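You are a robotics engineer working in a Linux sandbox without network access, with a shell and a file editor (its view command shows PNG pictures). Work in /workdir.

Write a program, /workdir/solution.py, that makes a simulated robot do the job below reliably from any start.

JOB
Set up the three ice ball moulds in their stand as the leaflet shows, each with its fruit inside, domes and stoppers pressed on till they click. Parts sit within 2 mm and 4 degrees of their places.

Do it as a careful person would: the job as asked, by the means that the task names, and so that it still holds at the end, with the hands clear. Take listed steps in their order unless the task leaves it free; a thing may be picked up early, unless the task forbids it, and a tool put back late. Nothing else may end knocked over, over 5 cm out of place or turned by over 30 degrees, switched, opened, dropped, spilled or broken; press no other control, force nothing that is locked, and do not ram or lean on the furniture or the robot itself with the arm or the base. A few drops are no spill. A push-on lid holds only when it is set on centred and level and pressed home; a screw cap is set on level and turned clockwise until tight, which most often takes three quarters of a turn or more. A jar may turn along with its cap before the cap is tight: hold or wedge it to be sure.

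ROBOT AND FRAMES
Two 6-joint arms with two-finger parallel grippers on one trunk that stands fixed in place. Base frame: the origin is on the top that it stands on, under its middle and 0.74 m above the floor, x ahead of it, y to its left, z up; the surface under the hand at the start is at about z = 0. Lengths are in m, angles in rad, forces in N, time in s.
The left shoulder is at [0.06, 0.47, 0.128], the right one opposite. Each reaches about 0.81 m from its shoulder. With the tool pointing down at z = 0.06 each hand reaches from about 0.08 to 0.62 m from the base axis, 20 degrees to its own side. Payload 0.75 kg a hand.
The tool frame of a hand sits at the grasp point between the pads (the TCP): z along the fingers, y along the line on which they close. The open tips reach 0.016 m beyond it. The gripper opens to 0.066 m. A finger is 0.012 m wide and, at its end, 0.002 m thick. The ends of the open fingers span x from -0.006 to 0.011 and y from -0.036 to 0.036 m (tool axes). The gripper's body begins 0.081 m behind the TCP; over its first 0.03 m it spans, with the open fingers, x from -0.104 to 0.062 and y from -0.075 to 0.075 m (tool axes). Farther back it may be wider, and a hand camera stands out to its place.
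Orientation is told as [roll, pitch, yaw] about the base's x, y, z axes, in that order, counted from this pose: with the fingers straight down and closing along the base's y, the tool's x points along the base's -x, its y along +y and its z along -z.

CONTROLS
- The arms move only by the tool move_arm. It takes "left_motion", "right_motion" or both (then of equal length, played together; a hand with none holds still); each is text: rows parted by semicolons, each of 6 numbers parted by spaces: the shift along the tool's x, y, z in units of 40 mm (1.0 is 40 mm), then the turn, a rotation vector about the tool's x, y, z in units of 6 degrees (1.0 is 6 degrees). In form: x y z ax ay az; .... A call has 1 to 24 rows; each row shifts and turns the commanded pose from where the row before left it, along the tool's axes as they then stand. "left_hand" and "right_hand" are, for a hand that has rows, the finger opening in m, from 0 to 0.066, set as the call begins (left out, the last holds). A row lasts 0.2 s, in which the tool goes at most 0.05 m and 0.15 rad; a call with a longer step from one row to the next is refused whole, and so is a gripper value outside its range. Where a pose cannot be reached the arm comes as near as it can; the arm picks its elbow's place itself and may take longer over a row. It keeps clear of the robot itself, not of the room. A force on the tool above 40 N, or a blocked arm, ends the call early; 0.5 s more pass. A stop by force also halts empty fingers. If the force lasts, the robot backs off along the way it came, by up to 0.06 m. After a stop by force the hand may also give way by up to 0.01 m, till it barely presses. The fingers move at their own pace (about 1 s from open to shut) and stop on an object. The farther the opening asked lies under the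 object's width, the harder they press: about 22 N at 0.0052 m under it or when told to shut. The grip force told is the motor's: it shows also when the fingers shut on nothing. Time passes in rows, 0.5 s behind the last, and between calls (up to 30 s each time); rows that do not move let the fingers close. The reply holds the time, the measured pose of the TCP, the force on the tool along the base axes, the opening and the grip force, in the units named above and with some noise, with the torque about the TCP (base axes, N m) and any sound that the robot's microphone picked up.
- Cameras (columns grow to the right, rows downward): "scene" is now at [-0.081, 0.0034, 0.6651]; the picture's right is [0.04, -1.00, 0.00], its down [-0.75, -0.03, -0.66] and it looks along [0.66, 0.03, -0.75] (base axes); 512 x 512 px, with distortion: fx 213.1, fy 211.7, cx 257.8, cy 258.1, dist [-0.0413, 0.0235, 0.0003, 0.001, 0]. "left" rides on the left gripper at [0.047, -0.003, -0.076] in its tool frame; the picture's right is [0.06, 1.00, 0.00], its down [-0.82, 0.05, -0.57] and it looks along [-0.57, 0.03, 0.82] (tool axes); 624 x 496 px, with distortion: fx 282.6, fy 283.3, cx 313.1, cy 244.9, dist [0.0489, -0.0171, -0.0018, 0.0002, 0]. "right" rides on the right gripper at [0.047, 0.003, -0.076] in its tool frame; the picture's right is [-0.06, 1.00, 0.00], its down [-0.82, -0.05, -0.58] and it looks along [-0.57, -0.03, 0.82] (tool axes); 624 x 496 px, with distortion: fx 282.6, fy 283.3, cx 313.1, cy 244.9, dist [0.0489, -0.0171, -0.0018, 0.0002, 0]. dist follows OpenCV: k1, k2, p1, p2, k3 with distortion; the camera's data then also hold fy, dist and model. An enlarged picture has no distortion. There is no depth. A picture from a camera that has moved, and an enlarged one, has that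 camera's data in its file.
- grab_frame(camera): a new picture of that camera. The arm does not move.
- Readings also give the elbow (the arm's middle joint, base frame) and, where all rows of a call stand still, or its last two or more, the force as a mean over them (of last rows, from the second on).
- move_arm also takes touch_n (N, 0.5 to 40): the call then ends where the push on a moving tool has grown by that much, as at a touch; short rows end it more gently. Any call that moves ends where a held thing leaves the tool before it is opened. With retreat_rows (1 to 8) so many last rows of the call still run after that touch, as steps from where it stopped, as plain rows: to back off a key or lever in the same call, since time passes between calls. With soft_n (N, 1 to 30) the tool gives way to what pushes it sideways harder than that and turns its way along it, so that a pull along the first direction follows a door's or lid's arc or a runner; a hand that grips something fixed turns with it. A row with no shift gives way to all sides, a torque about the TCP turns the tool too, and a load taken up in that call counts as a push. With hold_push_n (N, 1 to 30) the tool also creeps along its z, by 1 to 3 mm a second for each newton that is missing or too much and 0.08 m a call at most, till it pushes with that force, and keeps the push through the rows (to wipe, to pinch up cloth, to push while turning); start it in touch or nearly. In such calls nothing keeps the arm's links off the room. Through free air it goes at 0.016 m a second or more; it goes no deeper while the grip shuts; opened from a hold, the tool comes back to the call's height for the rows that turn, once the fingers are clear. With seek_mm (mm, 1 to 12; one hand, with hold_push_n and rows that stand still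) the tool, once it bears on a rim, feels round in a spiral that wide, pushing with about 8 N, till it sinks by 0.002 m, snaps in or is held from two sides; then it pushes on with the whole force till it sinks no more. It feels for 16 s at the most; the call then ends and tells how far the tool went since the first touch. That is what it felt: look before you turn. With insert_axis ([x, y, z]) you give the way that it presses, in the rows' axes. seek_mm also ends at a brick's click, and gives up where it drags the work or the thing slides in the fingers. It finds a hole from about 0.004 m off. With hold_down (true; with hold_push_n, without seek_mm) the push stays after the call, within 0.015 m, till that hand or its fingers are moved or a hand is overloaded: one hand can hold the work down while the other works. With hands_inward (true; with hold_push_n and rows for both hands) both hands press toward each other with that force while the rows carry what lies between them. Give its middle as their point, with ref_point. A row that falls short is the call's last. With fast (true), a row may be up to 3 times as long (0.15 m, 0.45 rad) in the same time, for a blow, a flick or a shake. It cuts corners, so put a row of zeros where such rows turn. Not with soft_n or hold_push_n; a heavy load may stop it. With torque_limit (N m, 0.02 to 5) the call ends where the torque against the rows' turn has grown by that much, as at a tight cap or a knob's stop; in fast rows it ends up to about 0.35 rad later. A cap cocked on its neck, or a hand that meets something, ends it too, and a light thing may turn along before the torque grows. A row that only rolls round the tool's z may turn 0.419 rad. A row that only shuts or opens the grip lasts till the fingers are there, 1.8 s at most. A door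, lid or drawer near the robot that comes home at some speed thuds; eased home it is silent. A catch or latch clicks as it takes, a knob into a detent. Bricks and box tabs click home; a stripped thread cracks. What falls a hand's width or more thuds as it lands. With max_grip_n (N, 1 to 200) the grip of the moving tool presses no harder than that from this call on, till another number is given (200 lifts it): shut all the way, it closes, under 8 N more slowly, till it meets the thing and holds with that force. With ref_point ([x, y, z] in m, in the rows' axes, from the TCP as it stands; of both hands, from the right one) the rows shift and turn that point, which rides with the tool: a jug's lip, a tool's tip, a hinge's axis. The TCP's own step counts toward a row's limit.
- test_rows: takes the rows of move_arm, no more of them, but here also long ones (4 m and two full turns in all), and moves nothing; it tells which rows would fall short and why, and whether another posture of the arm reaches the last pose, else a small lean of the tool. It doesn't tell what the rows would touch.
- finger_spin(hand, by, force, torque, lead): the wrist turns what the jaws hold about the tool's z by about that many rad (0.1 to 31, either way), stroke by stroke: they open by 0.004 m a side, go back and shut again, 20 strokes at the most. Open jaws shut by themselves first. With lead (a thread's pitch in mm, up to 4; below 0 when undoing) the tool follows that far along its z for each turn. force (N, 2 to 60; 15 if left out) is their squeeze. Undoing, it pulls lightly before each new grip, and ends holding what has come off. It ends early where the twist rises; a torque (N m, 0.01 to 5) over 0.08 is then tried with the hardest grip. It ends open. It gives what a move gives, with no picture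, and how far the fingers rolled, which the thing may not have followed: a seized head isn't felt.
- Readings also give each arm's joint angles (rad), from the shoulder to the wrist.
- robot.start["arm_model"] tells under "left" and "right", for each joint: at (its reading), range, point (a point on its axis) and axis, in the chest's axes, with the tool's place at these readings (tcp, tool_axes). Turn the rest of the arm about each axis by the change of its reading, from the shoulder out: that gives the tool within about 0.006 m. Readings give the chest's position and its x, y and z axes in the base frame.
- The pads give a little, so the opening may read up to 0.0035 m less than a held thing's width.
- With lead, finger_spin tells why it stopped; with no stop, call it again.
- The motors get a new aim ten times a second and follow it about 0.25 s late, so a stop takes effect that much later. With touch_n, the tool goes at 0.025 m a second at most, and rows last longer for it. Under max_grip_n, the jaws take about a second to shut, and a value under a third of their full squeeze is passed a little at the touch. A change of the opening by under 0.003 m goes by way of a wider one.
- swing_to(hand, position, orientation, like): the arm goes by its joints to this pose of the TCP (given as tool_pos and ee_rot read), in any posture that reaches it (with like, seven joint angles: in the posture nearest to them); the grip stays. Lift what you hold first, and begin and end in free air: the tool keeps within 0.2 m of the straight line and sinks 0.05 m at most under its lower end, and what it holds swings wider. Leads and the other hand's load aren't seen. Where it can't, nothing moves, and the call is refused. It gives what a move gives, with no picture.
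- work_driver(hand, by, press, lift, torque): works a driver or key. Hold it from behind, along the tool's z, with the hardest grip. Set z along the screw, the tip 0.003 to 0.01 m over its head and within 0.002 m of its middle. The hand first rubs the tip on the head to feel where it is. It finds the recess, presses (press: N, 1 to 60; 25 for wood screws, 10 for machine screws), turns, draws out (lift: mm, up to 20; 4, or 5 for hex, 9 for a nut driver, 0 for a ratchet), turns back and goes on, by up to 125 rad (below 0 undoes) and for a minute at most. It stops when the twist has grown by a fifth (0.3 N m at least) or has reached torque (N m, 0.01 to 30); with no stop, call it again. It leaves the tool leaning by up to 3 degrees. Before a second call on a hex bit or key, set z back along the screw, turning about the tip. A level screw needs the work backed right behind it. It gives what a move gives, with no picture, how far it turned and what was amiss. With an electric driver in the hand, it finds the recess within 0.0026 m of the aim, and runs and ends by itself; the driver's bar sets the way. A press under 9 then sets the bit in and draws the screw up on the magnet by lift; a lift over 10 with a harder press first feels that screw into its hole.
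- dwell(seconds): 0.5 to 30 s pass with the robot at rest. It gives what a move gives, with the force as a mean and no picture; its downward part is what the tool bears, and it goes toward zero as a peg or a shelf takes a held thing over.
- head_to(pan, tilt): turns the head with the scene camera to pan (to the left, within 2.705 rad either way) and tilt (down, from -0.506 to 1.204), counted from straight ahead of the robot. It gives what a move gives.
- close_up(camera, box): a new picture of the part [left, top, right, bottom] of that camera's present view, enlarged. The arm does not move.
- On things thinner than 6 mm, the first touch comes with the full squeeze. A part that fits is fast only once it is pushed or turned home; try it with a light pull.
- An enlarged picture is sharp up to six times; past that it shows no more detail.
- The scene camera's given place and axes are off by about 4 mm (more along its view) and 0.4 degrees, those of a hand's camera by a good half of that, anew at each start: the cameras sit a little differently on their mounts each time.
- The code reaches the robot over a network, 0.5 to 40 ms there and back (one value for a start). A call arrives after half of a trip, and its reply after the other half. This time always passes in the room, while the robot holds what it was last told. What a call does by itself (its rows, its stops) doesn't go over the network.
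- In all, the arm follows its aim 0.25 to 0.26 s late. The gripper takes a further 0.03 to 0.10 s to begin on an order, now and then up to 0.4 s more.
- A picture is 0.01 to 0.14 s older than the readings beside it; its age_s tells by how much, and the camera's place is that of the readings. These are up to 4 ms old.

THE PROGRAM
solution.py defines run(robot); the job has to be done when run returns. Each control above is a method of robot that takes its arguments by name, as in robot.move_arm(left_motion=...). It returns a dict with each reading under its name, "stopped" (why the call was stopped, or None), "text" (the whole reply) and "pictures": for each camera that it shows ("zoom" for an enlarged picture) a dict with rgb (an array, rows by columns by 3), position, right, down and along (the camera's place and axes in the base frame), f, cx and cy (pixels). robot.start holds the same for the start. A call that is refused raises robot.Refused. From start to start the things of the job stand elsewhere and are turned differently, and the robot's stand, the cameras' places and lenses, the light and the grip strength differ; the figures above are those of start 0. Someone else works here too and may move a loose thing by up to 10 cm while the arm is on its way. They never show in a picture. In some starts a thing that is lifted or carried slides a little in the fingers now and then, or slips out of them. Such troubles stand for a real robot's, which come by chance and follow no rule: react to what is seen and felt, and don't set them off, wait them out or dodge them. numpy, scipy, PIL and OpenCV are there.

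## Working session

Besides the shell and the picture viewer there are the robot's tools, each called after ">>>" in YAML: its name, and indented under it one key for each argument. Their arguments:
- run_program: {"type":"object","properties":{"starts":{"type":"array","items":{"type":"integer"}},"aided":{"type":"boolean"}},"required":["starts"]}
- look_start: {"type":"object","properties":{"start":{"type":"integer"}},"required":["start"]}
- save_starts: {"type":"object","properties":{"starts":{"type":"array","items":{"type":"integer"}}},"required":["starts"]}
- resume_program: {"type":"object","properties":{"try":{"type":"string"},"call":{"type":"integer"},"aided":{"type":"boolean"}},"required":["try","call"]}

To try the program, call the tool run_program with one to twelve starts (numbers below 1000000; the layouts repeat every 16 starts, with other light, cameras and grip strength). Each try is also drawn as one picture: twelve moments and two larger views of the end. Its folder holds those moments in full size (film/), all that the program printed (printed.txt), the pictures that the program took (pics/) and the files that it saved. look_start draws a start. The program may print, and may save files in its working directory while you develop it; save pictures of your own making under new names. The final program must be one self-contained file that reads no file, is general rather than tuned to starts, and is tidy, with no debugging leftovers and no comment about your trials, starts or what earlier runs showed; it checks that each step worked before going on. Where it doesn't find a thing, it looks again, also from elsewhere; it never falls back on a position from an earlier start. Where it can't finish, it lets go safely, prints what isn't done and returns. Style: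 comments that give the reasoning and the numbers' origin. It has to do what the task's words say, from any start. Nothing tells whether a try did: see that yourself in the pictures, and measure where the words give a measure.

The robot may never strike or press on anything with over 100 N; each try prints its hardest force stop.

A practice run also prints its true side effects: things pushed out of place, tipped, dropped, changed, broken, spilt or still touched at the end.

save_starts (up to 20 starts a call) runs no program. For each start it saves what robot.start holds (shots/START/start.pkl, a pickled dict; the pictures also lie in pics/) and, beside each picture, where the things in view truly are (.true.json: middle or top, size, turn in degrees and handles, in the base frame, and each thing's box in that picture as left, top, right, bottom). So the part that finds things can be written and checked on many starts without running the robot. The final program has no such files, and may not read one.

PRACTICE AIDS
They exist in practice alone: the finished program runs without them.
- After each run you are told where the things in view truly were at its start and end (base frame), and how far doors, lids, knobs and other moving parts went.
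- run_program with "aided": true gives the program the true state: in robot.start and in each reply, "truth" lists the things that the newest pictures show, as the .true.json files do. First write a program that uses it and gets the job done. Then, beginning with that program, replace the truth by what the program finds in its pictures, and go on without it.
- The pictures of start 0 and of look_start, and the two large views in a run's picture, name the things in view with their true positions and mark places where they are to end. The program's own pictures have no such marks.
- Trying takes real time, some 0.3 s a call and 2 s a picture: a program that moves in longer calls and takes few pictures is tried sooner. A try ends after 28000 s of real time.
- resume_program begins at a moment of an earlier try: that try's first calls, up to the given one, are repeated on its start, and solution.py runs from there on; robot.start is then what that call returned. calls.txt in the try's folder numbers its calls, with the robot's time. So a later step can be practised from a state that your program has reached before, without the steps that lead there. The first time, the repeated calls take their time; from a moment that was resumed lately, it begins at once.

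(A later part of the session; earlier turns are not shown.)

```bash
cd /workdir; ls; ls dev dev/src; wc -l dev/src/*.py; cat solution.py; cat dev/harness.py
```

```text
dev
pics
runs
shots
solution.py
start0
view
dev:
__pycache__
c1.py
cal1.pkl
cal2.pkl
cat.py
collect.py
data.py
ed.py
f1.py
f2.py
f3.py
f4.py
g1.py
g2.py
g3.py
g4.py
geo.py
h1.py
h2.py
h3.py
h4.py
h5.py
h6.py
h7.py
h8.py
harness.py
k1.py
kin.py
l.py
lib.py
live.py
mont.py
src

dev/src:
a_base.py
b_vision.py
b_vision2.py
c_arm.py
d_bench.py
e_hand.py
f_plan.py
g_job.py
   87 dev/src/a_base.py
  320 dev/src/b_vision.py
  321 dev/src/b_vision2.py
  189 dev/src/c_arm.py
  301 dev/src/d_bench.py
   96 dev/src/e_hand.py
  200 dev/src/f_plan.py
  353 dev/src/g_job.py
 1867 total
import sys; sys.path.insert(0,'/workdir/dev')
import harness
def run(robot): harness.live(robot)
import pickle, numpy as np, cv2, glob, sys
def load(ns, upto='z'):
    for f in sorted(glob.glob('/workdir/dev/src/*.py')):
        if f.split('/')[-1][0]<=upto: exec(compile(open(f).read(),f,'exec'),ns)
class Logged:
    def __init__(s,robot):
        s._r=robot; s.start=robot.start; s.Refused=robot.Refused; s.tag=None; s.log=[]; s._add('start',{},robot.start)
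    def _add(s,name,k,r):
        r=dict(r); r['pictures']={c:{**p,'rgb':cv2.imencode('.png',np.asarray(p['rgb']))[1]} for c,p in r.get('pictures',{}).items()}
        s.log.append((name,k,r,s.tag))
    def __getattr__(s,name):
        def f(**k):
            r=getattr(s._r,name)(**k); s._add(name,k,r); return r
        return f
    def save(s): pickle.dump(s.log,open('log.pkl','wb'))
def readlog(run):
    L=pickle.load(open(f'/workdir/runs/{run}/log.pkl' if '/' not in run else run+'/log.pkl','rb'))
    for l in L:
        for p in l[2]['pictures'].values(): p['png']=p.pop('rgb')
    return L
def picture(l,key=None):
    p=l[2]['pictures']; p=dict(p[key] if key else list(p.values())[0]); p['rgb']=cv2.imdecode(p['png'],1); return p
import os,traceback,time
class Dev:
    """debug hooks shared by live runs and replays"""
    def __init__(s,ns,out='.'):
        s.ns=ns; s.n=0; s.out=out; s.im=None; s.robot=None; s.f=open(out+'/dbg.txt','w'); os.makedirs(out+'/dbg',exist_ok=True); ns['dbg']=s.dbg; ns['show']=s.show
    def dbg(s,*a):
        def f(x):
            if isinstance(x,np.ndarray): return '['+' '.join(f'{v:.1f}' if abs(x).max()>3.2 else f'{v:.2f}' for v in x.ravel())+']'
            if isinstance(x,(float,np.floating)): return f'{x:.2f}'
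            if isinstance(x,(list,tuple)): return '('+', '.join(map(f,x))+')'
            return str(x)
        print(len(s.robot.log)-1,*map(f,a),file=s.f,flush=True)
    def show(s,view,items,same=False):
        if not same: s.im=cv2.resize(np.clip(view.rgb,0,255).astype(np.uint8)[...,::-1],None,fx=1.5,fy=1.5)
        for pose,groups in items:
            for e in groups:
                for p in view.project(s.ns['apply'](pose,e.points)):
                    if (p>0).all() and (p<view.size-1).all() and not view.hidden[int(p[1]),int(p[0])]:
                        cv2.circle(s.im,tuple(int(v) for v in np.round(((p+.5)*1.5-.5)*8)),9,(0,255,0) if same else (0,255,255),-1,cv2.LINE_AA,3)
        cv2.imwrite(f'{s.out}/dbg/{len(s.robot.log)-1:03d}.jpg',s.im)
def live(robot):
    ns={}; load(ns); d=Dev(ns); d.robot=r=Logged(robot)
    try: ns['run'](r)
    except Exception: traceback.print_exc(limit=-3,file=sys.stdout)
    finally: r.save()
class Replay:
    class Refused(Exception): pass
    def __init__(s,L):
        s.L=L; s.log=[]; s.start=s._next('start')
    def _next(s,name):
        l=s.L[len(s.log)]; assert l[0]==name,(len(s.log),l[0],name); s.log.append(0); r=dict(l[2]); r['pictures']={c:picture(l,c) for c in l[2]['pictures']}; return r
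    def __getattr__(s,name): return lambda **k:s._next(name)
```

```bash
cd /workdir/dev/src; cat g_job.py
```

```text
# ---------------------------------------------------------------- the job

ATTEMPTS = 9                              # for each part, set-downs on the way included


class Job:
    def __init__(self, robot):
        self.robot, self.bench = robot, Bench(robot)
        self.hands = [Hand(robot, side) for side in ("left", "right")]

    @property
    def clicks(self):
        return sum(hand.clicks for hand in self.hands)

    # -- getting about

    def go(self, hand, goal, opening=None):
        for other in self.hands:
            if other is not hand:
                self.park(other)
        self.move(hand, goal, opening)

    def move(self, hand, goal, opening=None):
        if not hand.exact:
            hand.follow([shifted(hand.pose, 0.04 * UP)])
            hand.swing(hand.pose)
        hand.follow(way_to(self.bench, hand, goal, opening or 0), stride=0.025 if hand.held else 0.045, opening=opening)

    def park(self, hand):
        if gap_between(hand.pose, hand.rest)[0] > 0.05:
            self.move(hand, hand.rest)

    def calibrate(self, hand):
        """Learn the arm's reading errors from pictures of the stand, taken in several postures."""
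        bench, sights = self.bench, []
        hand.align_camera()
        side = np.sign(hand.shoulder[1])
        for y, height, roll in ((0.07, 0.13, 0), (0.0, 0.11, 1.4), (0.06, 0.09, -1.4), (0.0, 0.12, -2.6),
                                (0.03, 0.1, 0.7), (0.05, 0.11, -0.7), (0.03, 0.12, 2.4)):
            joints = hand.joints_for(pose_of(apply(bench.stand, [0, side * y, height]), TOOL_DOWN))
            pose = hand.pose_at(np.r_[joints[:5], roll])
            self.go(hand, pose)
            hand.settle(pose, -UP)
            spread, reach = ([0.004] * 3 + [0.02] * 3, 0.008) if sights else ([0.012] * 3 + [0.06] * 3, 0.02)
            seen, _, quality = fit_stand(hand.look(), bench.stand, bench.mounted(), spread, reach)
            dbg('cal', hand.side, quality, (seen - bench.stand)[:3, 3] / MM, turn_vector(seen[:3, :3] @ bench.stand[:3, :3].T) / DEG)  #DBG
            if quality > 0.4:
                sights.append((hand.joints, bench.stand @ inverse(seen) @ hand.pose))
                if hand.learn(sights) < 3 and len(sights) >= 4:
                    dbg('  learnt', hand.learn(sights), hand.offsets * 1000, hand.shift / MM)  #DBG
                    hand.calibrated = True
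                    return
        hand.learn([])
        raise Trouble(f"the {hand.side} camera does not make out the stand")

    # -- finding a part

    def look_at(self, point, distance, unlike=None):
        """Bring a hand's camera over the point, from another side than the pose `unlike`."""
        relief = self.bench.relief()
        options = [option for hand in self.hands for option in viewpoints(hand, relief, point, distance)]
        choice = first_allowed([(cost + 2 * (unlike is not None and pose[:3, 0] @ unlike[:3, 0] > -0.3), pose, hand)
                                for cost, pose, hand in options])
        if choice:
            self.go(choice[2], choice[1], FULL_OPEN)
            return choice[2]
        return None

    def see_seat(self, hand, part):
        """Whether the hand's camera shows the part in its seat, or askew on it; notes its pose."""
        bench, view = self.bench, hand.look()
        stand, _, quality = fit_stand(view, bench.stand, bench.mounted(), [0.003] * 3 + [0.012] * 3, 0.005)
        stand = stand if quality > 0.3 else bench.stand
        score, pose = fit_on_seat(view, part, stand @ bench.seat(part))
        show(view, [(pose, part.edges(apply(inverse(pose), view.eye)))])  #DBG
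        part.pose = bench.stand @ inverse(stand) @ pose
        dbg('  seat?', quality, score, np.array(bench.off_home(part)) / [MM, MM, DEG])  #DBG
        if score < 0.45:
            part.pose = None
        return part.pose is not None

    def search(self, part):
        """Look for a part that the survey missed: on its seat, enlarged, then with the hands."""
        bench = self.bench
        seat = (bench.stand @ bench.seat(part))[:3, 3] + UP * part.shape.height
        if part.lost_at is not None:
            hand = self.look_at(seat, HOVER)
            if hand and self.see_seat(hand, part):
                return
        last = bench.stand[:3, 3] if part.lost_at is None else part.lost_at * [1, 1, 0]
        for hand in self.hands:
            self.park(hand)
        tiles = [np.array([x, y, 0]) for x in (0.1, 0.3, 0.5) for y in np.arange(-0.5, 0.6, 0.2)]
        tiles.sort(key=lambda tile: np.linalg.norm(tile - last))
        for tile in [last] + tiles:
            view = bench.scene_view(rectangle(tile, (0.13, 0.13)))
            if bench.pick_out(view, part, 0.005, tile):
                return
        pose = None
        for spot in [last, last] + [apply(bench.stand, [0.02, y, 0]) for y in (0.04, -0.04) * 2] + tiles:
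            hand = self.look_at(spot, 0.16, pose)
            if hand:
                pose = hand.pose
                if bench.pick_out(hand.look(), part, 0.008, spot):
                    return
        raise Trouble(f"the {part.name} is nowhere to be seen")

    def spot(self, hand, part):
        """Find the part anew with the hand's camera."""
        bench, expected = self.bench, part.middle
        if bench.off_home(part)[0] < 0.026:
            found = self.see_seat(hand, part)
        else:
            view = hand.look(NEAR_VIEW)
            found = bench.pick_out(view, part, 0.008, expected, 0.04)
            if found:
                dbg('  spot', (part.middle - expected) / MM, angle_between(part.pose[:3, 2], UP) / DEG)  #DBG
                show(view, [(part.pose, part.edges(apply(inverse(part.pose), view.eye)))])  #DBG
        if not found:
            part.pose, part.lost_at = None, expected
            raise Trouble(f"the {part.name} is not where it was seen")

    # -- taking it

    def hover_over(self, part):
        """Bring the best placed hand over the part; returns it and its pose for the grasp."""
        looking = None
        for _ in range(5):
            options = [option for hand in self.hands for option in pick_options(self.bench, hand, part)]
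            if looking:                   # changing hand or posture has to be worth it
                options = [(cost + (0.5 * gap_between(pose, hand.pose)[1] if hand is looking else 1.5), pose, hand)
                           for cost, pose, hand in options]
            choice = first_allowed(options)
            if choice is None:
                raise Trouble(f"no hand gets at the {part.name}")
            cost, pose, hand = choice
            dbg(' plan', hand.side, cost, 'tilt', angle_between(pose[:3, 2], -UP) / DEG, 'lean', angle_between(pose[:3, 2], -squared(part)[:3, 2]) / DEG, hand.joints_for(pose))  #DBG
            shift, angle = gap_between(hand.pose, backed(pose, HOVER))
            if hand is looking and shift < 0.025 and angle < 18 * DEG:
                return hand, pose
            self.go(hand, backed(pose, HOVER), FULL_OPEN)
            self.spot(hand, part)
            looking = hand
        raise Trouble(f"the {part.name} looks different from each side")

    def pick(self, part):
        """Close a hand on the part; returns that hand."""
        hand, pose = self.hover_over(part)
        point = grip_point(part)
        # Line up with the fingertips just short of the part, and check once more where it lies.
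        short = TIPS[2] - np.vstack(part.shape.placed(inverse(pose) @ part.pose))[:, 2].min() + 6 * MM
        for _ in range(5):
            hand.settle(backed(pose, short), pose[:3, 2], opening=open_width(part))
            view, before = hand.look(NEAR_VIEW), squared(part)
            part.pose, _ = refine(view, before, part.edges, point, [0.003, 0.003, 0.001] + [3 * DEG] * 3, narrowing(12))
            show(view, [(part.pose, part.edges(apply(inverse(part.pose), view.eye)))])  #DBG
            outline = part.borne_out(view, part.pose)[0]
            if outline.sum() < 0.4 * len(outline) + 3:
                part.pose, part.lost_at = None, part.middle
                raise Trouble(f"the {part.name} has moved")
            pose = shifted(pose, apply(part.pose, point) - apply(before, point))
            miss = apply(inverse(hand.pose), backed(pose, short)[:3, 3])
            dbg('  near', outline.mean(), (apply(part.pose, point) - apply(before, point)) / MM, 'miss', miss / MM)  #DBG
            if np.abs(miss[:2]).max() < 1.7 * MM:
                break
        # Whatever happens from here on, the part has to be looked for again.
        lying, part.pose, part.lost_at = part.pose, None, part.middle
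        stopped = hand.slide(pose, touch_n=12)
        dbg('  down', stopped, apply(inverse(hand.pose), pose[:3, 3]) / MM, hand.force)  #DBG
        if stopped:
            raise Trouble(f"the fingers met something at the {part.name}")
        hand.grip(0, max_grip_n=8 if part.kind == "fruit" else 200)
        dbg('  width', hand.opening / MM, grip_width(part) / MM)  #DBG
        if not -4.5 * MM < hand.opening - grip_width(part) < 1.5 * MM:
            hand.grip(open_width(part))
            raise Trouble(f"the fingers did not close on the {part.name}")
        # The pads have centred it between them.
        grasp = inverse(hand.pose) @ lying
        rotation = turn_onto(grasp[:3, 2], grasp[:3, 2] * [1, 0, 1]) @ grasp[:3, :3]
        hand.held, hand.grasp = part, pose_of(apply(grasp, point) * [1, 0, 1] - rotation @ point, rotation)
        return hand

    # -- setting it in

    def let_go(self, hand, opening, way_out):
        hand.held.lost_at, hand.held = hand.pose[:3, 3], None
        hand.grip(opening)
        hand.follow([shifted(hand.pose, distance * way_out) for distance in (0.025, HOVER)], stride=0.02)

    def line_up(self, hand, pose):
        """Hold the part just over its seat, true to the stand as the hand's camera sees it.

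        Returns the tool's pose with the part home, and the direction in.
        """
        bench, part = self.bench, hand.held
        entry, stand = GRIPS[part.kind].entry, bench.stand
        for attempt in range(7):
            gap = 4 * MM if attempt else 16 * MM
            hand.settle(shifted(pose, stand[:3, 2] * (entry + gap)), -stand[:3, 2])
            view = hand.look()
            hand.see_held(view)
            stand, _, quality = fit_stand(view, stand, bench.mounted(), [0.003] * 3 + [0.012] * 3, 0.004)
            show(view, [(stand, stand_edges(apply(inverse(stand), view.eye), bench.mounted()))], same=True)  #DBG
            if quality < 0.35:
                raise Trouble("the stand is not where it was seen")
            seat, now = stand @ bench.seat(part), hand.pose @ hand.grasp
            if part.kind == "fruit":
                foot = apply(now, part.shape.middle) - UP * part.shape.radius
                tilt, home = 0, shifted(now, seat[:3, 3] - foot)
            else:
                foot, tilt = now[:3, 3], angle_between(now[:3, 2], seat[:3, 2])
                home = pose_of(seat[:3, 3], turn_onto(now[:3, 2], seat[:3, 2]) @ now[:3, :3])
            pose, miss = home @ inverse(hand.grasp), apply(inverse(seat), foot)
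            dbg('  line', quality, (apply(stand, SOCKETS[part.colour]) - apply(bench.stand, SOCKETS[part.colour])) / MM, turn_vector(stand[:3, :3] @ bench.stand[:3, :3].T) / DEG, 'miss', (miss - UP * (entry + gap)) / MM, tilt / DEG)  #DBG
            # The chamfers take up 2.3 mm (stopper) to 3.5 mm (dome); the way in adds about one.
            leeway = (0.8 if part.kind == "stopper" else 1.2) + 0.15 * attempt
            if attempt and np.linalg.norm(miss[:2]) < leeway * MM and tilt < 2 * DEG:
                return pose, -stand[:3, 2]
        raise Trouble(f"the {part.name} does not come true over its seat")

    def press(self, hand, pose, way_in):
        """Push the held part on from the pose until it clicks, and let go; returns whether it did.

        The arm is soft: each millimetre of command beyond the seat adds about a newton.
        """
        clicks = self.clicks
        for depth in np.array([2, 5, 8, 11, 15, 19]) * MM:
            stopped = hand.slide(shifted(pose, way_in * depth), stride=0.003)
            dbg('   press', depth / MM, stopped, (hand.pose - pose)[:3, 3] / MM, hand.force, self.clicks > clicks)  #DBG
            if stopped or self.clicks > clicks:
                break
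        if not stopped and depth > 5 * MM:
            hand.slide(pose)
        self.let_go(hand, open_width(hand.held), -hand.pose[:3, 2])
        return self.clicks > clicks

    def set_in(self, hand, pose):
        """Returns whether the part is in place afterwards."""
        part = hand.held
        self.go(hand, shifted(pose, UP * (GRIPS[part.kind].entry + 22 * MM)))
        pose, way_in = self.line_up(hand, pose)
        if part.kind in ("dome", "stopper"):
            clicked = self.press(hand, pose, way_in)
            self.see_seat(hand, part)  #DBG
            return clicked
        if part.kind == "fruit":
            # The fingers fit into the cup until the fruit is 12 mm over the bowl's bottom.
            hand.slide(shifted(pose, -way_in * 12 * MM))
            self.let_go(hand, grip_width(part) + 4 * MM, -way_in)
            hand.grip(FULL_OPEN)
        else:
            hand.slide(shifted(pose, way_in * 2 * MM), stride=0.003)
            dbg('  in', (hand.pose - pose)[:3, 3] / MM, hand.force)  #DBG
            self.let_go(hand, FULL_OPEN, -hand.pose[:3, 2])
        return self.see_seat(hand, part) and self.bench.is_home(part)

    def set_down(self, hand):
        """Set the held part down on a free spot, from where the next grasp can take it home."""
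        part = hand.held
        choice = first_allowed(relay_options(self.bench, self.bench.relief(), hand, self.hands))
        dbg(' relay', choice and (choice[0], choice[1][:3, 3]))  #DBG
        if choice is None:
            raise Trouble(f"there is nowhere to set the {part.name} down")
        lying = choice[1] @ hand.grasp
        self.go(hand, shifted(choice[1], 0.025 * UP))
        with contextlib.suppress(Trouble):
            hand.see_held(hand.look())
        pose = lying @ inverse(hand.grasp)
        hand.settle(shifted(pose, 0.01 * UP), -UP)
        hand.slide(shifted(pose, -2 * MM * UP), stride=0.003)
        dbg('  set down', (hand.pose - pose)[:3, 3] / MM, hand.force)  #DBG
        self.let_go(hand, open_width(part), -hand.pose[:3, 2])

    def deliver(self, hand):
        """Take the held part to its seat, if this hand can; returns whether it is in place."""
        bench, part = self.bench, hand.held
        hand.follow([shifted(hand.pose, 0.025 * UP)], stride=0.015)
        hand.see_held(hand.look())
        relief = bench.relief()
        options = [option for hold in holds_of(hand) for option in seat_options(bench, relief, hand, part, hold)]
        choice = first_allowed([option for option in options if option[0] < RELAY_COST + 1])
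        dbg(' seat', cheapest(options), choice and hand.joints_for(choice[1]))  #DBG
        if choice:
            return self.set_in(hand, choice[1])
        self.set_down(hand)
        return False

    def mount(self, part, clicked):
        """One attempt to get the part home, from wherever it is; returns whether it is there."""
        bench = self.bench
        if part.pose is None:
            self.search(part)
        elif bench.off_home(part)[0] < 0.026:
            hand = self.look_at(part.middle, HOVER + part.shape.height / 2)
            if not (hand and self.see_seat(hand, part)):
                raise Trouble(f"the {part.name} is not on its seat after all")
        if not bench.is_home(part):
            return self.deliver(self.pick(part))
        if part.kind in ("cup", "fruit") or clicked:
            return True
        hand = self.pick(part)
        return self.press(hand, hand.pose, -UP)

    # -- the whole

    def clear_away(self):
        """Put down what is held, and park both hands."""
        for hand in self.hands:
            if hand.held:
                try:
                    self.set_down(hand)
                except (Trouble, self.robot.Refused):
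                    if hand.held:         # lower it where it is, until it touches
                        hand.slide(shifted(hand.pose, -UP * hand.pose[2, 3]), touch_n=6)
                        self.let_go(hand, open_width(hand.held), UP)
        for hand in self.hands:
            self.park(hand)

    def do(self):
        """Work through the parts in the leaflet's order: cups, fruit, domes, stoppers."""
        bench, attempts, clicks = self.bench, collections.Counter(), 0
        for hand in self.hands:
            hand.swing(hand.rest)
        while True:
            due = [part for part in bench.loose if bench.is_due(part) and attempts[part] < ATTEMPTS]
            if not due:
                break
            part = due[0]
            dbg('==', part.name)  #DBG
            if not attempts[part]:
                clicks = self.clicks
            attempts[part] += 1
            try:
                self.clear_away()
                bench.survey()
                for hand in self.hands:
                    if not hand.calibrated:
                        self.calibrate(hand)
                if self.mount(part, self.clicks > clicks):
                    bench.placed.append(part)
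            except (Trouble, self.robot.Refused) as trouble:
                print(f"Looking again: {trouble}.")
                dbg('!!', trouble)  #DBG
        self.clear_away()


def run(robot):
    job = Job(robot)
    job.do()
    missing = [part.name for part in job.bench.loose]
    print("Not in place: " + ", ".join(missing) + "." if missing else "All three moulds are set up.")
```

```bash
cd /workdir/dev/src; cat a_base.py b_vision.py
```

```text
import collections
import contextlib
import copy
import itertools

import cv2
import numpy as np
from scipy.optimize import least_squares
from scipy.spatial.transform import Rotation

MM = 0.001
DEG = np.pi / 180
UP = np.array([0.0, 0.0, 1.0])
TOOL_DOWN = np.diag([-1.0, 1.0, -1.0])    # the tool's axes at roll = pitch = yaw = 0


class Trouble(Exception):
    """A step did not work; the caller looks again and retries."""


# ---------------------------------------------------------------- poses (4 x 4, base frame)

def unit(vector):
    vector = np.asarray(vector, float)
    return vector / np.maximum(np.linalg.norm(vector, axis=-1, keepdims=True), 1e-12)


def turn(rotation_vector):
    return cv2.Rodrigues(np.asarray(rotation_vector, float))[0]


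def turn_vector(rotation):
    return Rotation.from_matrix(rotation).as_rotvec()


def pose_of(position=(0, 0, 0), rotation=np.eye(3)):
    pose = np.eye(4)
    pose[:3, :3], pose[:3, 3] = rotation, position
    return pose


def inverse(pose):
    return pose_of(-pose[:3, :3].T @ pose[:3, 3], pose[:3, :3].T)


def apply(pose, points):
    return np.asarray(points) @ pose[:3, :3].T + pose[:3, 3]


def shifted(pose, shift):
    return pose_of(pose[:3, 3] + shift, pose[:3, :3])


def angle_between(a, b):
    return np.arctan2(np.linalg.norm(np.cross(a, b)), np.dot(a, b))


def turn_onto(a, b):
    """The shortest rotation that takes direction a to direction b."""
    normal = np.cross(a, b)
    if np.linalg.norm(normal) < 1e-9:
        normal = np.cross(a, [0.6, 0.8, 0.1])
    return turn(unit(normal) * angle_between(a, b))


def gap_between(a, b):
    """Distance and angle between two poses."""
    return np.linalg.norm(a[:3, 3] - b[:3, 3]), np.linalg.norm(turn_vector(a[:3, :3].T @ b[:3, :3]))


def blend(a, b, share):
    rotation = a[:3, :3] @ turn(share * turn_vector(a[:3, :3].T @ b[:3, :3]))
    return pose_of(a[:3, 3] + share * (b[:3, 3] - a[:3, 3]), rotation)


def heading(azimuth):
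    return np.array([np.cos(azimuth), np.sin(azimuth), 0.0])


def circle(count):
    """Points on the unit circle about z."""
    angles = np.arange(count) * 2 * np.pi / count
    return np.c_[np.cos(angles), np.sin(angles), np.zeros(count)]


def wrapped(angle):
    return (angle + np.pi) % (2 * np.pi) - np.pi

# ---------------------------------------------------------------- pictures

def ramp(values, low, high):
    return np.clip((values - low) / (high - low), 0, 1)


def sample(image, pixels):
    """The image's values at pixels of any shape (..., 2), interpolated."""
    flat = pixels.reshape(-1, pixels.shape[-2], 2).astype(np.float32)
    values = cv2.remap(image, flat[..., 0], flat[..., 1], cv2.INTER_LINEAR, borderMode=cv2.BORDER_REPLICATE)
    return values.reshape(pixels.shape[:-1] + image.shape[2:])


def camera_pose(picture):
    axes = np.column_stack([picture["right"], picture["down"], picture["along"]])
    return pose_of(picture["position"], Rotation.from_matrix(axes).as_matrix())


class Lens:
    """A pinhole camera at a pose (x right, y down, z along the view)."""

    def __init__(self, picture, pose):
        self.pose, self.focal = pose, picture["f"]
        self.centre = np.array([picture["cx"], picture["cy"]])
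        self.size = np.array(np.shape(picture["rgb"])[1::-1])

    @property
    def eye(self):
        return self.pose[:3, 3]

    def project(self, points):
        local = (np.asarray(points) - self.eye) @ self.pose[:3, :3]
        return local[..., :2] / np.maximum(local[..., 2:], 0.005) * self.focal + self.centre

    def rays(self, pixels):
        flat = (np.asarray(pixels, float) - self.centre) / self.focal
        return unit(np.concatenate([flat, np.ones_like(flat[..., :1])], axis=-1)) @ self.pose[:3, :3].T

    def on_level(self, pixels, height):
        rays = self.rays(pixels)
        return self.eye + rays * (height - self.eye[2]) / np.minimum(rays[..., 2:], -0.05)

    def scale(self, point):
        """Pixels per metre at a point."""
        return self.focal / max((point - self.eye) @ self.pose[:3, 2], 0.02)

    def box_around(self, points):
        pixels = self.project(points)
        corners = np.clip([pixels.min(axis=0), pixels.max(axis=0)], 0, self.size)
        return [int(value) for value in corners.ravel()]


class View(Lens):
    """An enlarged picture (these have no distortion), with what is derived from it."""

    def __init__(self, picture, pose):
        super().__init__(picture, pose)
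        self.rgb = cv2.GaussianBlur(np.asarray(picture["rgb"], np.float32), (0, 0), 0.8)
        self.hidden = self.blank()        # pixels that show the fingers or the thing they hold
        self.hidden[:2] = self.hidden[-2:] = self.hidden[:, :2] = self.hidden[:, -2:] = 1
        self.cues = {}

    def blank(self):
        return np.zeros(self.rgb.shape[:2], np.uint8)

    def cover(self, hulls, grow=0):
        """The mask of convex bodies, each given by points in the base frame."""
        mask = self.blank()
        for points in hulls:
            pixels = np.clip(self.project(points), -4000, 4000)
            cv2.fillConvexPoly(mask, cv2.convexHull(np.round(pixels * 8).astype(np.int32)), 1, shift=3)
        return cv2.dilate(mask, np.ones((2 * grow + 1,) * 2)) if grow else mask

    def cue(self, name):
        """An image that is higher, by about 1, on things of that sort than around them."""
        if name not in self.cues:
            self.cues[name] = self.make_cue(name).astype(np.float32)
        return self.cues[name]

    def make_cue(self, name):
        # Ratios of the channels hardly change with shade and exposure. Wood has a redness of
        # about 0.25 and a yellowness of 0.35; pink 0.7 and -0.3; blue -0.45 for both; teal -0.9 and 0.
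        red, green, blue = np.moveaxis(np.log(self.rgb + 12), 2, 0)
        redness, yellowness = red - green, green - blue
        if name == "blue":
            return ramp(-redness - 2 * yellowness, -0.2, 0.6) * ramp(redness, 0.4, 0.15)
        if name == "pink":
            return ramp(redness - 1.5 * yellowness, 0.05, 0.5) * ramp(redness, -0.05, 0.12)
        if name == "teal":
            return ramp(-redness, -0.05, 0.45)
        if name == "red":
            return ramp(redness, 0.4, 0.9)
        if name == "yellow":
            return 4 * yellowness
        if name == "grey":
            return 4 * (blue - red)
        return {"bright": 6, "dark": -2}[name] * np.log(self.rgb.mean(axis=2) + 12)

    def patches(self, colour, reach):
        """The mask of what has a silicone part's colour (pink takes in the cherry too)."""
        if colour == "pink":
            return (self.cue("pink") > 0.6).astype(np.uint8)
        hue, saturation, value = np.moveaxis(cv2.cvtColor(self.rgb, cv2.COLOR_RGB2HSV), 2, 0)
        low, high = (199, 255) if colour == "blue" else (135, 199)
        sure = ((hue >= low) & (hue < high) & (saturation * value > 0.22 * (value + 30))).astype(np.uint8)
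        # A wall seen at a glancing angle mirrors the wood and turns greyish.
        near = cv2.distanceTransform(1 - sure, cv2.DIST_L2, 3) < reach
        return sure | (near & (self.cue(colour) > 0.3) & (saturation < 0.35))


# ---------------------------------------------------------------- shapes

class Edges:
    """Points on a body's visible edges, in its frame, with a step `across` each edge.

    The cue, if any, falls in that direction. Edges that are not `bold` have close neighbours, and
    are looked for only when the pose is nearly right.
    """

    def __init__(self, points, tangents, across=None, cue=None, bold=False, text=0):
        self.points, self.tangents, self.across = points, tangents, across
        self.cue, self.bold, self.text = cue, bold, text

    def only(self, keep):
        across = None if self.across is None else self.across[keep]
        return Edges(self.points[keep], self.tangents[keep], across, self.cue, self.bold, self.text)

    def moved(self, pose):
        across = None if self.across is None else self.across @ pose[:3, :3].T
        return Edges(apply(pose, self.points), self.tangents @ pose[:3, :3].T, across,
                     self.cue, self.bold, self.text)


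class Solid:
    """A body of revolution about z, from its profile: (radius, height) in mm, foot first.

    `creases` names the corners of the profile that show as lines. A flat face catches more light
    than the wall beside it: 1 means that it gets darker outward there, -1 inward, 0 either way.
    """

    GRID = 0.1 * MM

    def __init__(self, profile, creases):
        self.profile = np.array(profile, float) * MM
        self.radius, self.height = self.profile.max(axis=0)
        self.middle = UP * self.height / 2
        rings = [r * circle(32) + z * UP for r, z in self.profile]
        self.hulls = [np.vstack(pair) for pair, rise in zip(zip(rings, rings[1:]), np.diff(self.profile[:, 1]))
                      if rise > 0]
        spokes = [circle(int(np.clip(self.profile[k, 0] / (0.45 * MM), 20, 56))) for k in creases]
        self.crease_points = np.vstack([self.profile[k, 0] * out + self.profile[k, 1] * UP
                                        for k, out in zip(creases, spokes)])
        self.crease_tangents = np.cross(UP, np.vstack(spokes))
        self.crease_shade = np.vstack([sense * out for sense, out in zip(creases.values(), spokes)])
        # The cross-section, a little shrunk, tells whether a line of sight passes through the body.
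        half = np.zeros((600, 400), np.uint8)
        cv2.fillPoly(half, [np.round(self.profile / self.GRID).astype(np.int32)], 1)
        self.section = cv2.erode(np.hstack([half[:, :0:-1], half]), np.ones((5, 5)), borderValue=0)[:, 399:]

    def blocks(self, points, directions, distances):
        """Whether the lines from the points along the directions meet the body."""
        along = points[:, None] + directions[:, None] * distances[None, :, None]
        row = np.clip(along[..., 2] / self.GRID, 0, 599).astype(int)
        column = np.clip(np.hypot(along[..., 0], along[..., 1]) / self.GRID, 0, 399).astype(int)
        return self.section[row, column].any(axis=1)

    def grazed(self, eye):
        """Points where the view grazes the smooth flanks, and the tangents there."""
        points, tangents = [np.zeros((0, 3))], [np.zeros((0, 3))]
        distance, azimuth = np.hypot(eye[0], eye[1]), np.arctan2(eye[1], eye[0])
        for foot, run in zip(self.profile, np.diff(self.profile, axis=0)):
            length = np.linalg.norm(run)
            if run[1] <= 0 or length < 2.5 * MM:
                continue
            cosine = (run[1] * foot[0] - run[0] * (foot[1] - eye[2])) / (run[1] * distance + 1e-12)
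            if abs(cosine) < 1:
                count = int(length / (1.5 * MM))
                spots = foot + run * (np.arange(count)[:, None] + 0.5) / count
                for out in (heading(azimuth + np.arccos(cosine)), heading(azimuth - np.arccos(cosine))):
                    points.append(spots[:, :1] * out + spots[:, 1:] * UP)
                    tangents.append(np.tile(unit(run[0] * out + run[1] * UP), (count, 1)))
        return np.vstack(points), np.vstack(tangents)

    def edges(self, eye, cue):
        """The outline, with the cue falling across it, and the edges within it, as seen from eye."""
        points, tangents = self.grazed(eye)
        shade = np.vstack([np.zeros_like(points), self.crease_shade])
        points, tangents = np.vstack([points, self.crease_points]), np.vstack([tangents, self.crease_tangents])
        size = 2.3 * max(self.radius, self.height / 2)
        seen = ~self.blocks(points, unit(eye - points), np.linspace(0.4 * MM, size, 70))
        points, tangents, shade = points[seen], tangents[seen], shade[seen]
        sight = unit(points - eye)
        across = unit(np.cross(sight, tangents))
        depths = np.linspace(-size, size, 121)
        ahead, behind = (self.blocks(points + sign * 0.9 * MM * across, sight, depths) for sign in (1, -1))
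        across[ahead] *= -1
        return [Edges(points, tangents, across, cue, bold=True).only(ahead != behind),
                Edges(points, tangents, shade, "bright", bold=True).only(ahead & behind & shade.any(axis=1)),
                Edges(points, tangents).only(ahead & behind & ~shade.any(axis=1))]

    def placed(self, pose):
        return [apply(pose, hull) for hull in self.hulls]


class Ball:
    """A fruit; like a Solid, its frame sits at its foot."""

    def __init__(self, diameter):
        self.radius, self.height = diameter * MM / 2, diameter * MM
        self.middle = UP * self.radius
        self.shell = np.vstack([np.cos(rise) * circle(20) + np.sin(rise) * UP
                                for rise in np.linspace(-1.4, 1.4, 11)]) * self.radius + self.middle

    def edges(self, eye, cue):
        frame = turn_onto(UP, eye - self.middle)
        out, sine = circle(40) @ frame.T, self.radius / np.linalg.norm(eye - self.middle)
        points = self.middle + self.radius * (out * np.sqrt(max(0, 1 - sine ** 2)) + frame[:, 2] * sine)
        return [Edges(points, np.cross(frame[:, 2], out), out, cue, bold=True)]

    def placed(self, pose):
        return [apply(pose, self.shell)]


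# The parts' sizes were measured in close pictures of them.
CUP = Solid([(0, 0), (27, 0), (28.5, 1.5), (28.5, 36), (26.6, 36), (25, 34.4), (25, 28), (24, 28),
             (22.2, 18.8), (17, 11), (9.2, 5.8), (0, 4)], creases={1: 1, 2: 0, 3: 1, 4: -1})
DOME = Solid([(0, 26), (17, 17), (22.8, 0), (24.3, 1.5), (24.3, 7), (28.5, 7), (28.5, 16), (23.5, 16),
              (21.4, 20.2), (18.7, 23.5), (15.2, 26.1), (11, 28), (11, 41), (6.2, 41), (5.2, 40),
              (5.2, 27), (0, 27)], creases={2: -1, 3: 0, 5: 1, 6: 1, 7: -1, 12: 1, 14: -1})
STOPPER = Solid([(0, 0), (3.9, 0), (4.9, 1), (4.9, 8.8), (8.8, 8.8), (8.8, 20.8), (7.6, 23), (0, 23)],
                creases={1: 1, 2: 0, 4: 1, 5: 0, 6: 1})


# ---------------------------------------------------------------- fitting shapes to pictures

def locate_edges(view, pose, edges, reach):
    """Search up to `reach` pixels across each edge point for the picture's edge.

    Returns the points in sight, their normals in the picture, the pixels found, and how
    convincing each is, from 0 to 1.
    """
    placed = edges.moved(pose)
    pixels = view.project(placed.points)
    inside = ((pixels > 0) & (pixels < view.size - 1)).all(axis=1)
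    inside[inside] = view.hidden[pixels[inside, 1].astype(int), pixels[inside, 0].astype(int)] == 0
    if not inside.any():
        return np.zeros((0, 3)), np.zeros((0, 2)), np.zeros((0, 2)), np.zeros(0)
    placed, pixels = placed.only(inside), pixels[inside]
    along = unit(view.project(placed.points + 0.1 * MM * placed.tangents) - pixels)
    normals = along[:, ::-1] * [1, -1]
    steps = np.arange(-reach - 3, reach + 4.0)
    if edges.cue:
        outward = view.project(placed.points + 0.1 * MM * placed.across) - pixels
        normals *= np.where((outward * normals).sum(axis=1) < 0, -1, 1)[:, None]
    lines = pixels[:, None] + normals[:, None] * steps[:, None]
    colours = (sample(view.rgb, lines + along[:, None]) + sample(view.rgb, lines - along[:, None])) / 2
    slopes = np.linalg.norm(colours[:, 2:] - colours[:, :-2], axis=2)
    strength = slopes[:, 2:-2] / (colours[:, 3:-3].mean(axis=2) + 60)
    strength = strength / (strength + 0.08)
    strength *= (slopes[:, 2:-2] >= slopes[:, 1:-3]) & (slopes[:, 2:-2] >= slopes[:, 3:-1])
    if edges.cue:
        cue = view.cue(edges.cue)
        if edges.text:                    # fill in the letters, which would pass for a label's edge
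            letter = int(np.clip(edges.text * view.scale(placed.points[0]), 1, 15)) * 2 + 1
            cue = cv2.morphologyEx(cue, cv2.MORPH_CLOSE, np.ones((letter, letter)))
        levels = sample(cue, lines)
        strength *= np.clip(2 * (levels[:, :-6] - levels[:, 6:]), 0.3 if reach < 4 else 0, 1)
    strength *= sample(view.hidden, lines[:, 3:-3]) == 0
    rows = np.arange(len(pixels))
    best = np.argmax(strength * np.exp(-0.6 * (steps[3:-3] / reach) ** 2), axis=1)
    before, peak, after = (slopes[rows, best + k] for k in (1, 2, 3))
    offsets = steps[best + 3] + np.clip(0.5 * (after - before) / np.maximum(2 * peak - before - after, 1e-6), -1, 1)
    return edges.points[inside], normals, pixels + normals * offsets[:, None], ramp(strength[rows, best], 0.15, 0.6)


def refine(view, pose, edges_of, pivot, spread, reaches, prior=None):
    """Move a body until its edges lie on the picture's.

    edges_of(eye) gives the edges seen from a point of the body's frame. `spread` holds the
    deviations to be expected from the prior pose: of the pivot's place along the base axes, and
    of the turn about them. Returns the pose and the information (inverse covariance) on it.
    """
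    prior = pose if prior is None else prior
    stiffness = 1 / np.square(spread)
    information = np.diag(stiffness)
    for reach in reaches:
        groups = [edges for edges in edges_of(apply(inverse(pose), view.eye)) if edges.bold or reach <= 6]
        points, normals, found, trust = map(np.concatenate, zip(*(
            locate_edges(view, pose, edges, reach) for edges in groups)))
        for narrow in (1.0, 0.6, 0.4):
            world, centre = apply(pose, points), apply(pose, pivot)
            local = (world - view.eye) @ view.pose[:3, :3]
            misses = ((found - view.project(world)) * normals).sum(axis=1)
            pull = np.c_[normals, -(normals * local[:, :2]).sum(axis=1) / local[:, 2]]
            pull = (pull * view.focal / local[:, 2:]) @ view.pose[:3, :3].T
            slopes = np.c_[pull, np.cross(world - centre, pull)]
            # Neighbouring points err alike, so each counts as if it were a pixel or two off.
            weights = trust / (1 + (misses / (narrow * reach * 0.7)) ** 2) ** 2 / max(1.0, reach / 4) ** 2
            drift = np.r_[centre - apply(prior, pivot), turn_vector(pose[:3, :3] @ prior[:3, :3].T)]
            information = slopes.T @ (slopes * weights[:, None]) + np.diag(stiffness)
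            step = np.linalg.solve(information, slopes.T @ (weights * misses) - stiffness * drift)
            rotation = turn(step[3:]) @ pose[:3, :3]
            pose = pose_of(centre + step[:3] - rotation @ pivot, rotation)
    return pose, information


def support(view, pose, edges, within=1.0):
    """For each edge point in sight, how well the picture bears it out, from 0 to 1."""
    points, normals, found, trust = locate_edges(view, pose, edges, 3)
    misses = ((found - view.project(apply(pose, points))) * normals).sum(axis=1)
    return trust * np.exp(-0.5 * (misses / within) ** 2)


def narrowing(reach):
    """Search widths from `reach` pixels down to 2."""
    widths = [int(np.clip(reach, 3, 40))]
    while widths[-1] > 3:
        widths.append(max(3, int(widths[-1] * 0.62)))
    return widths + [2, 2]
```

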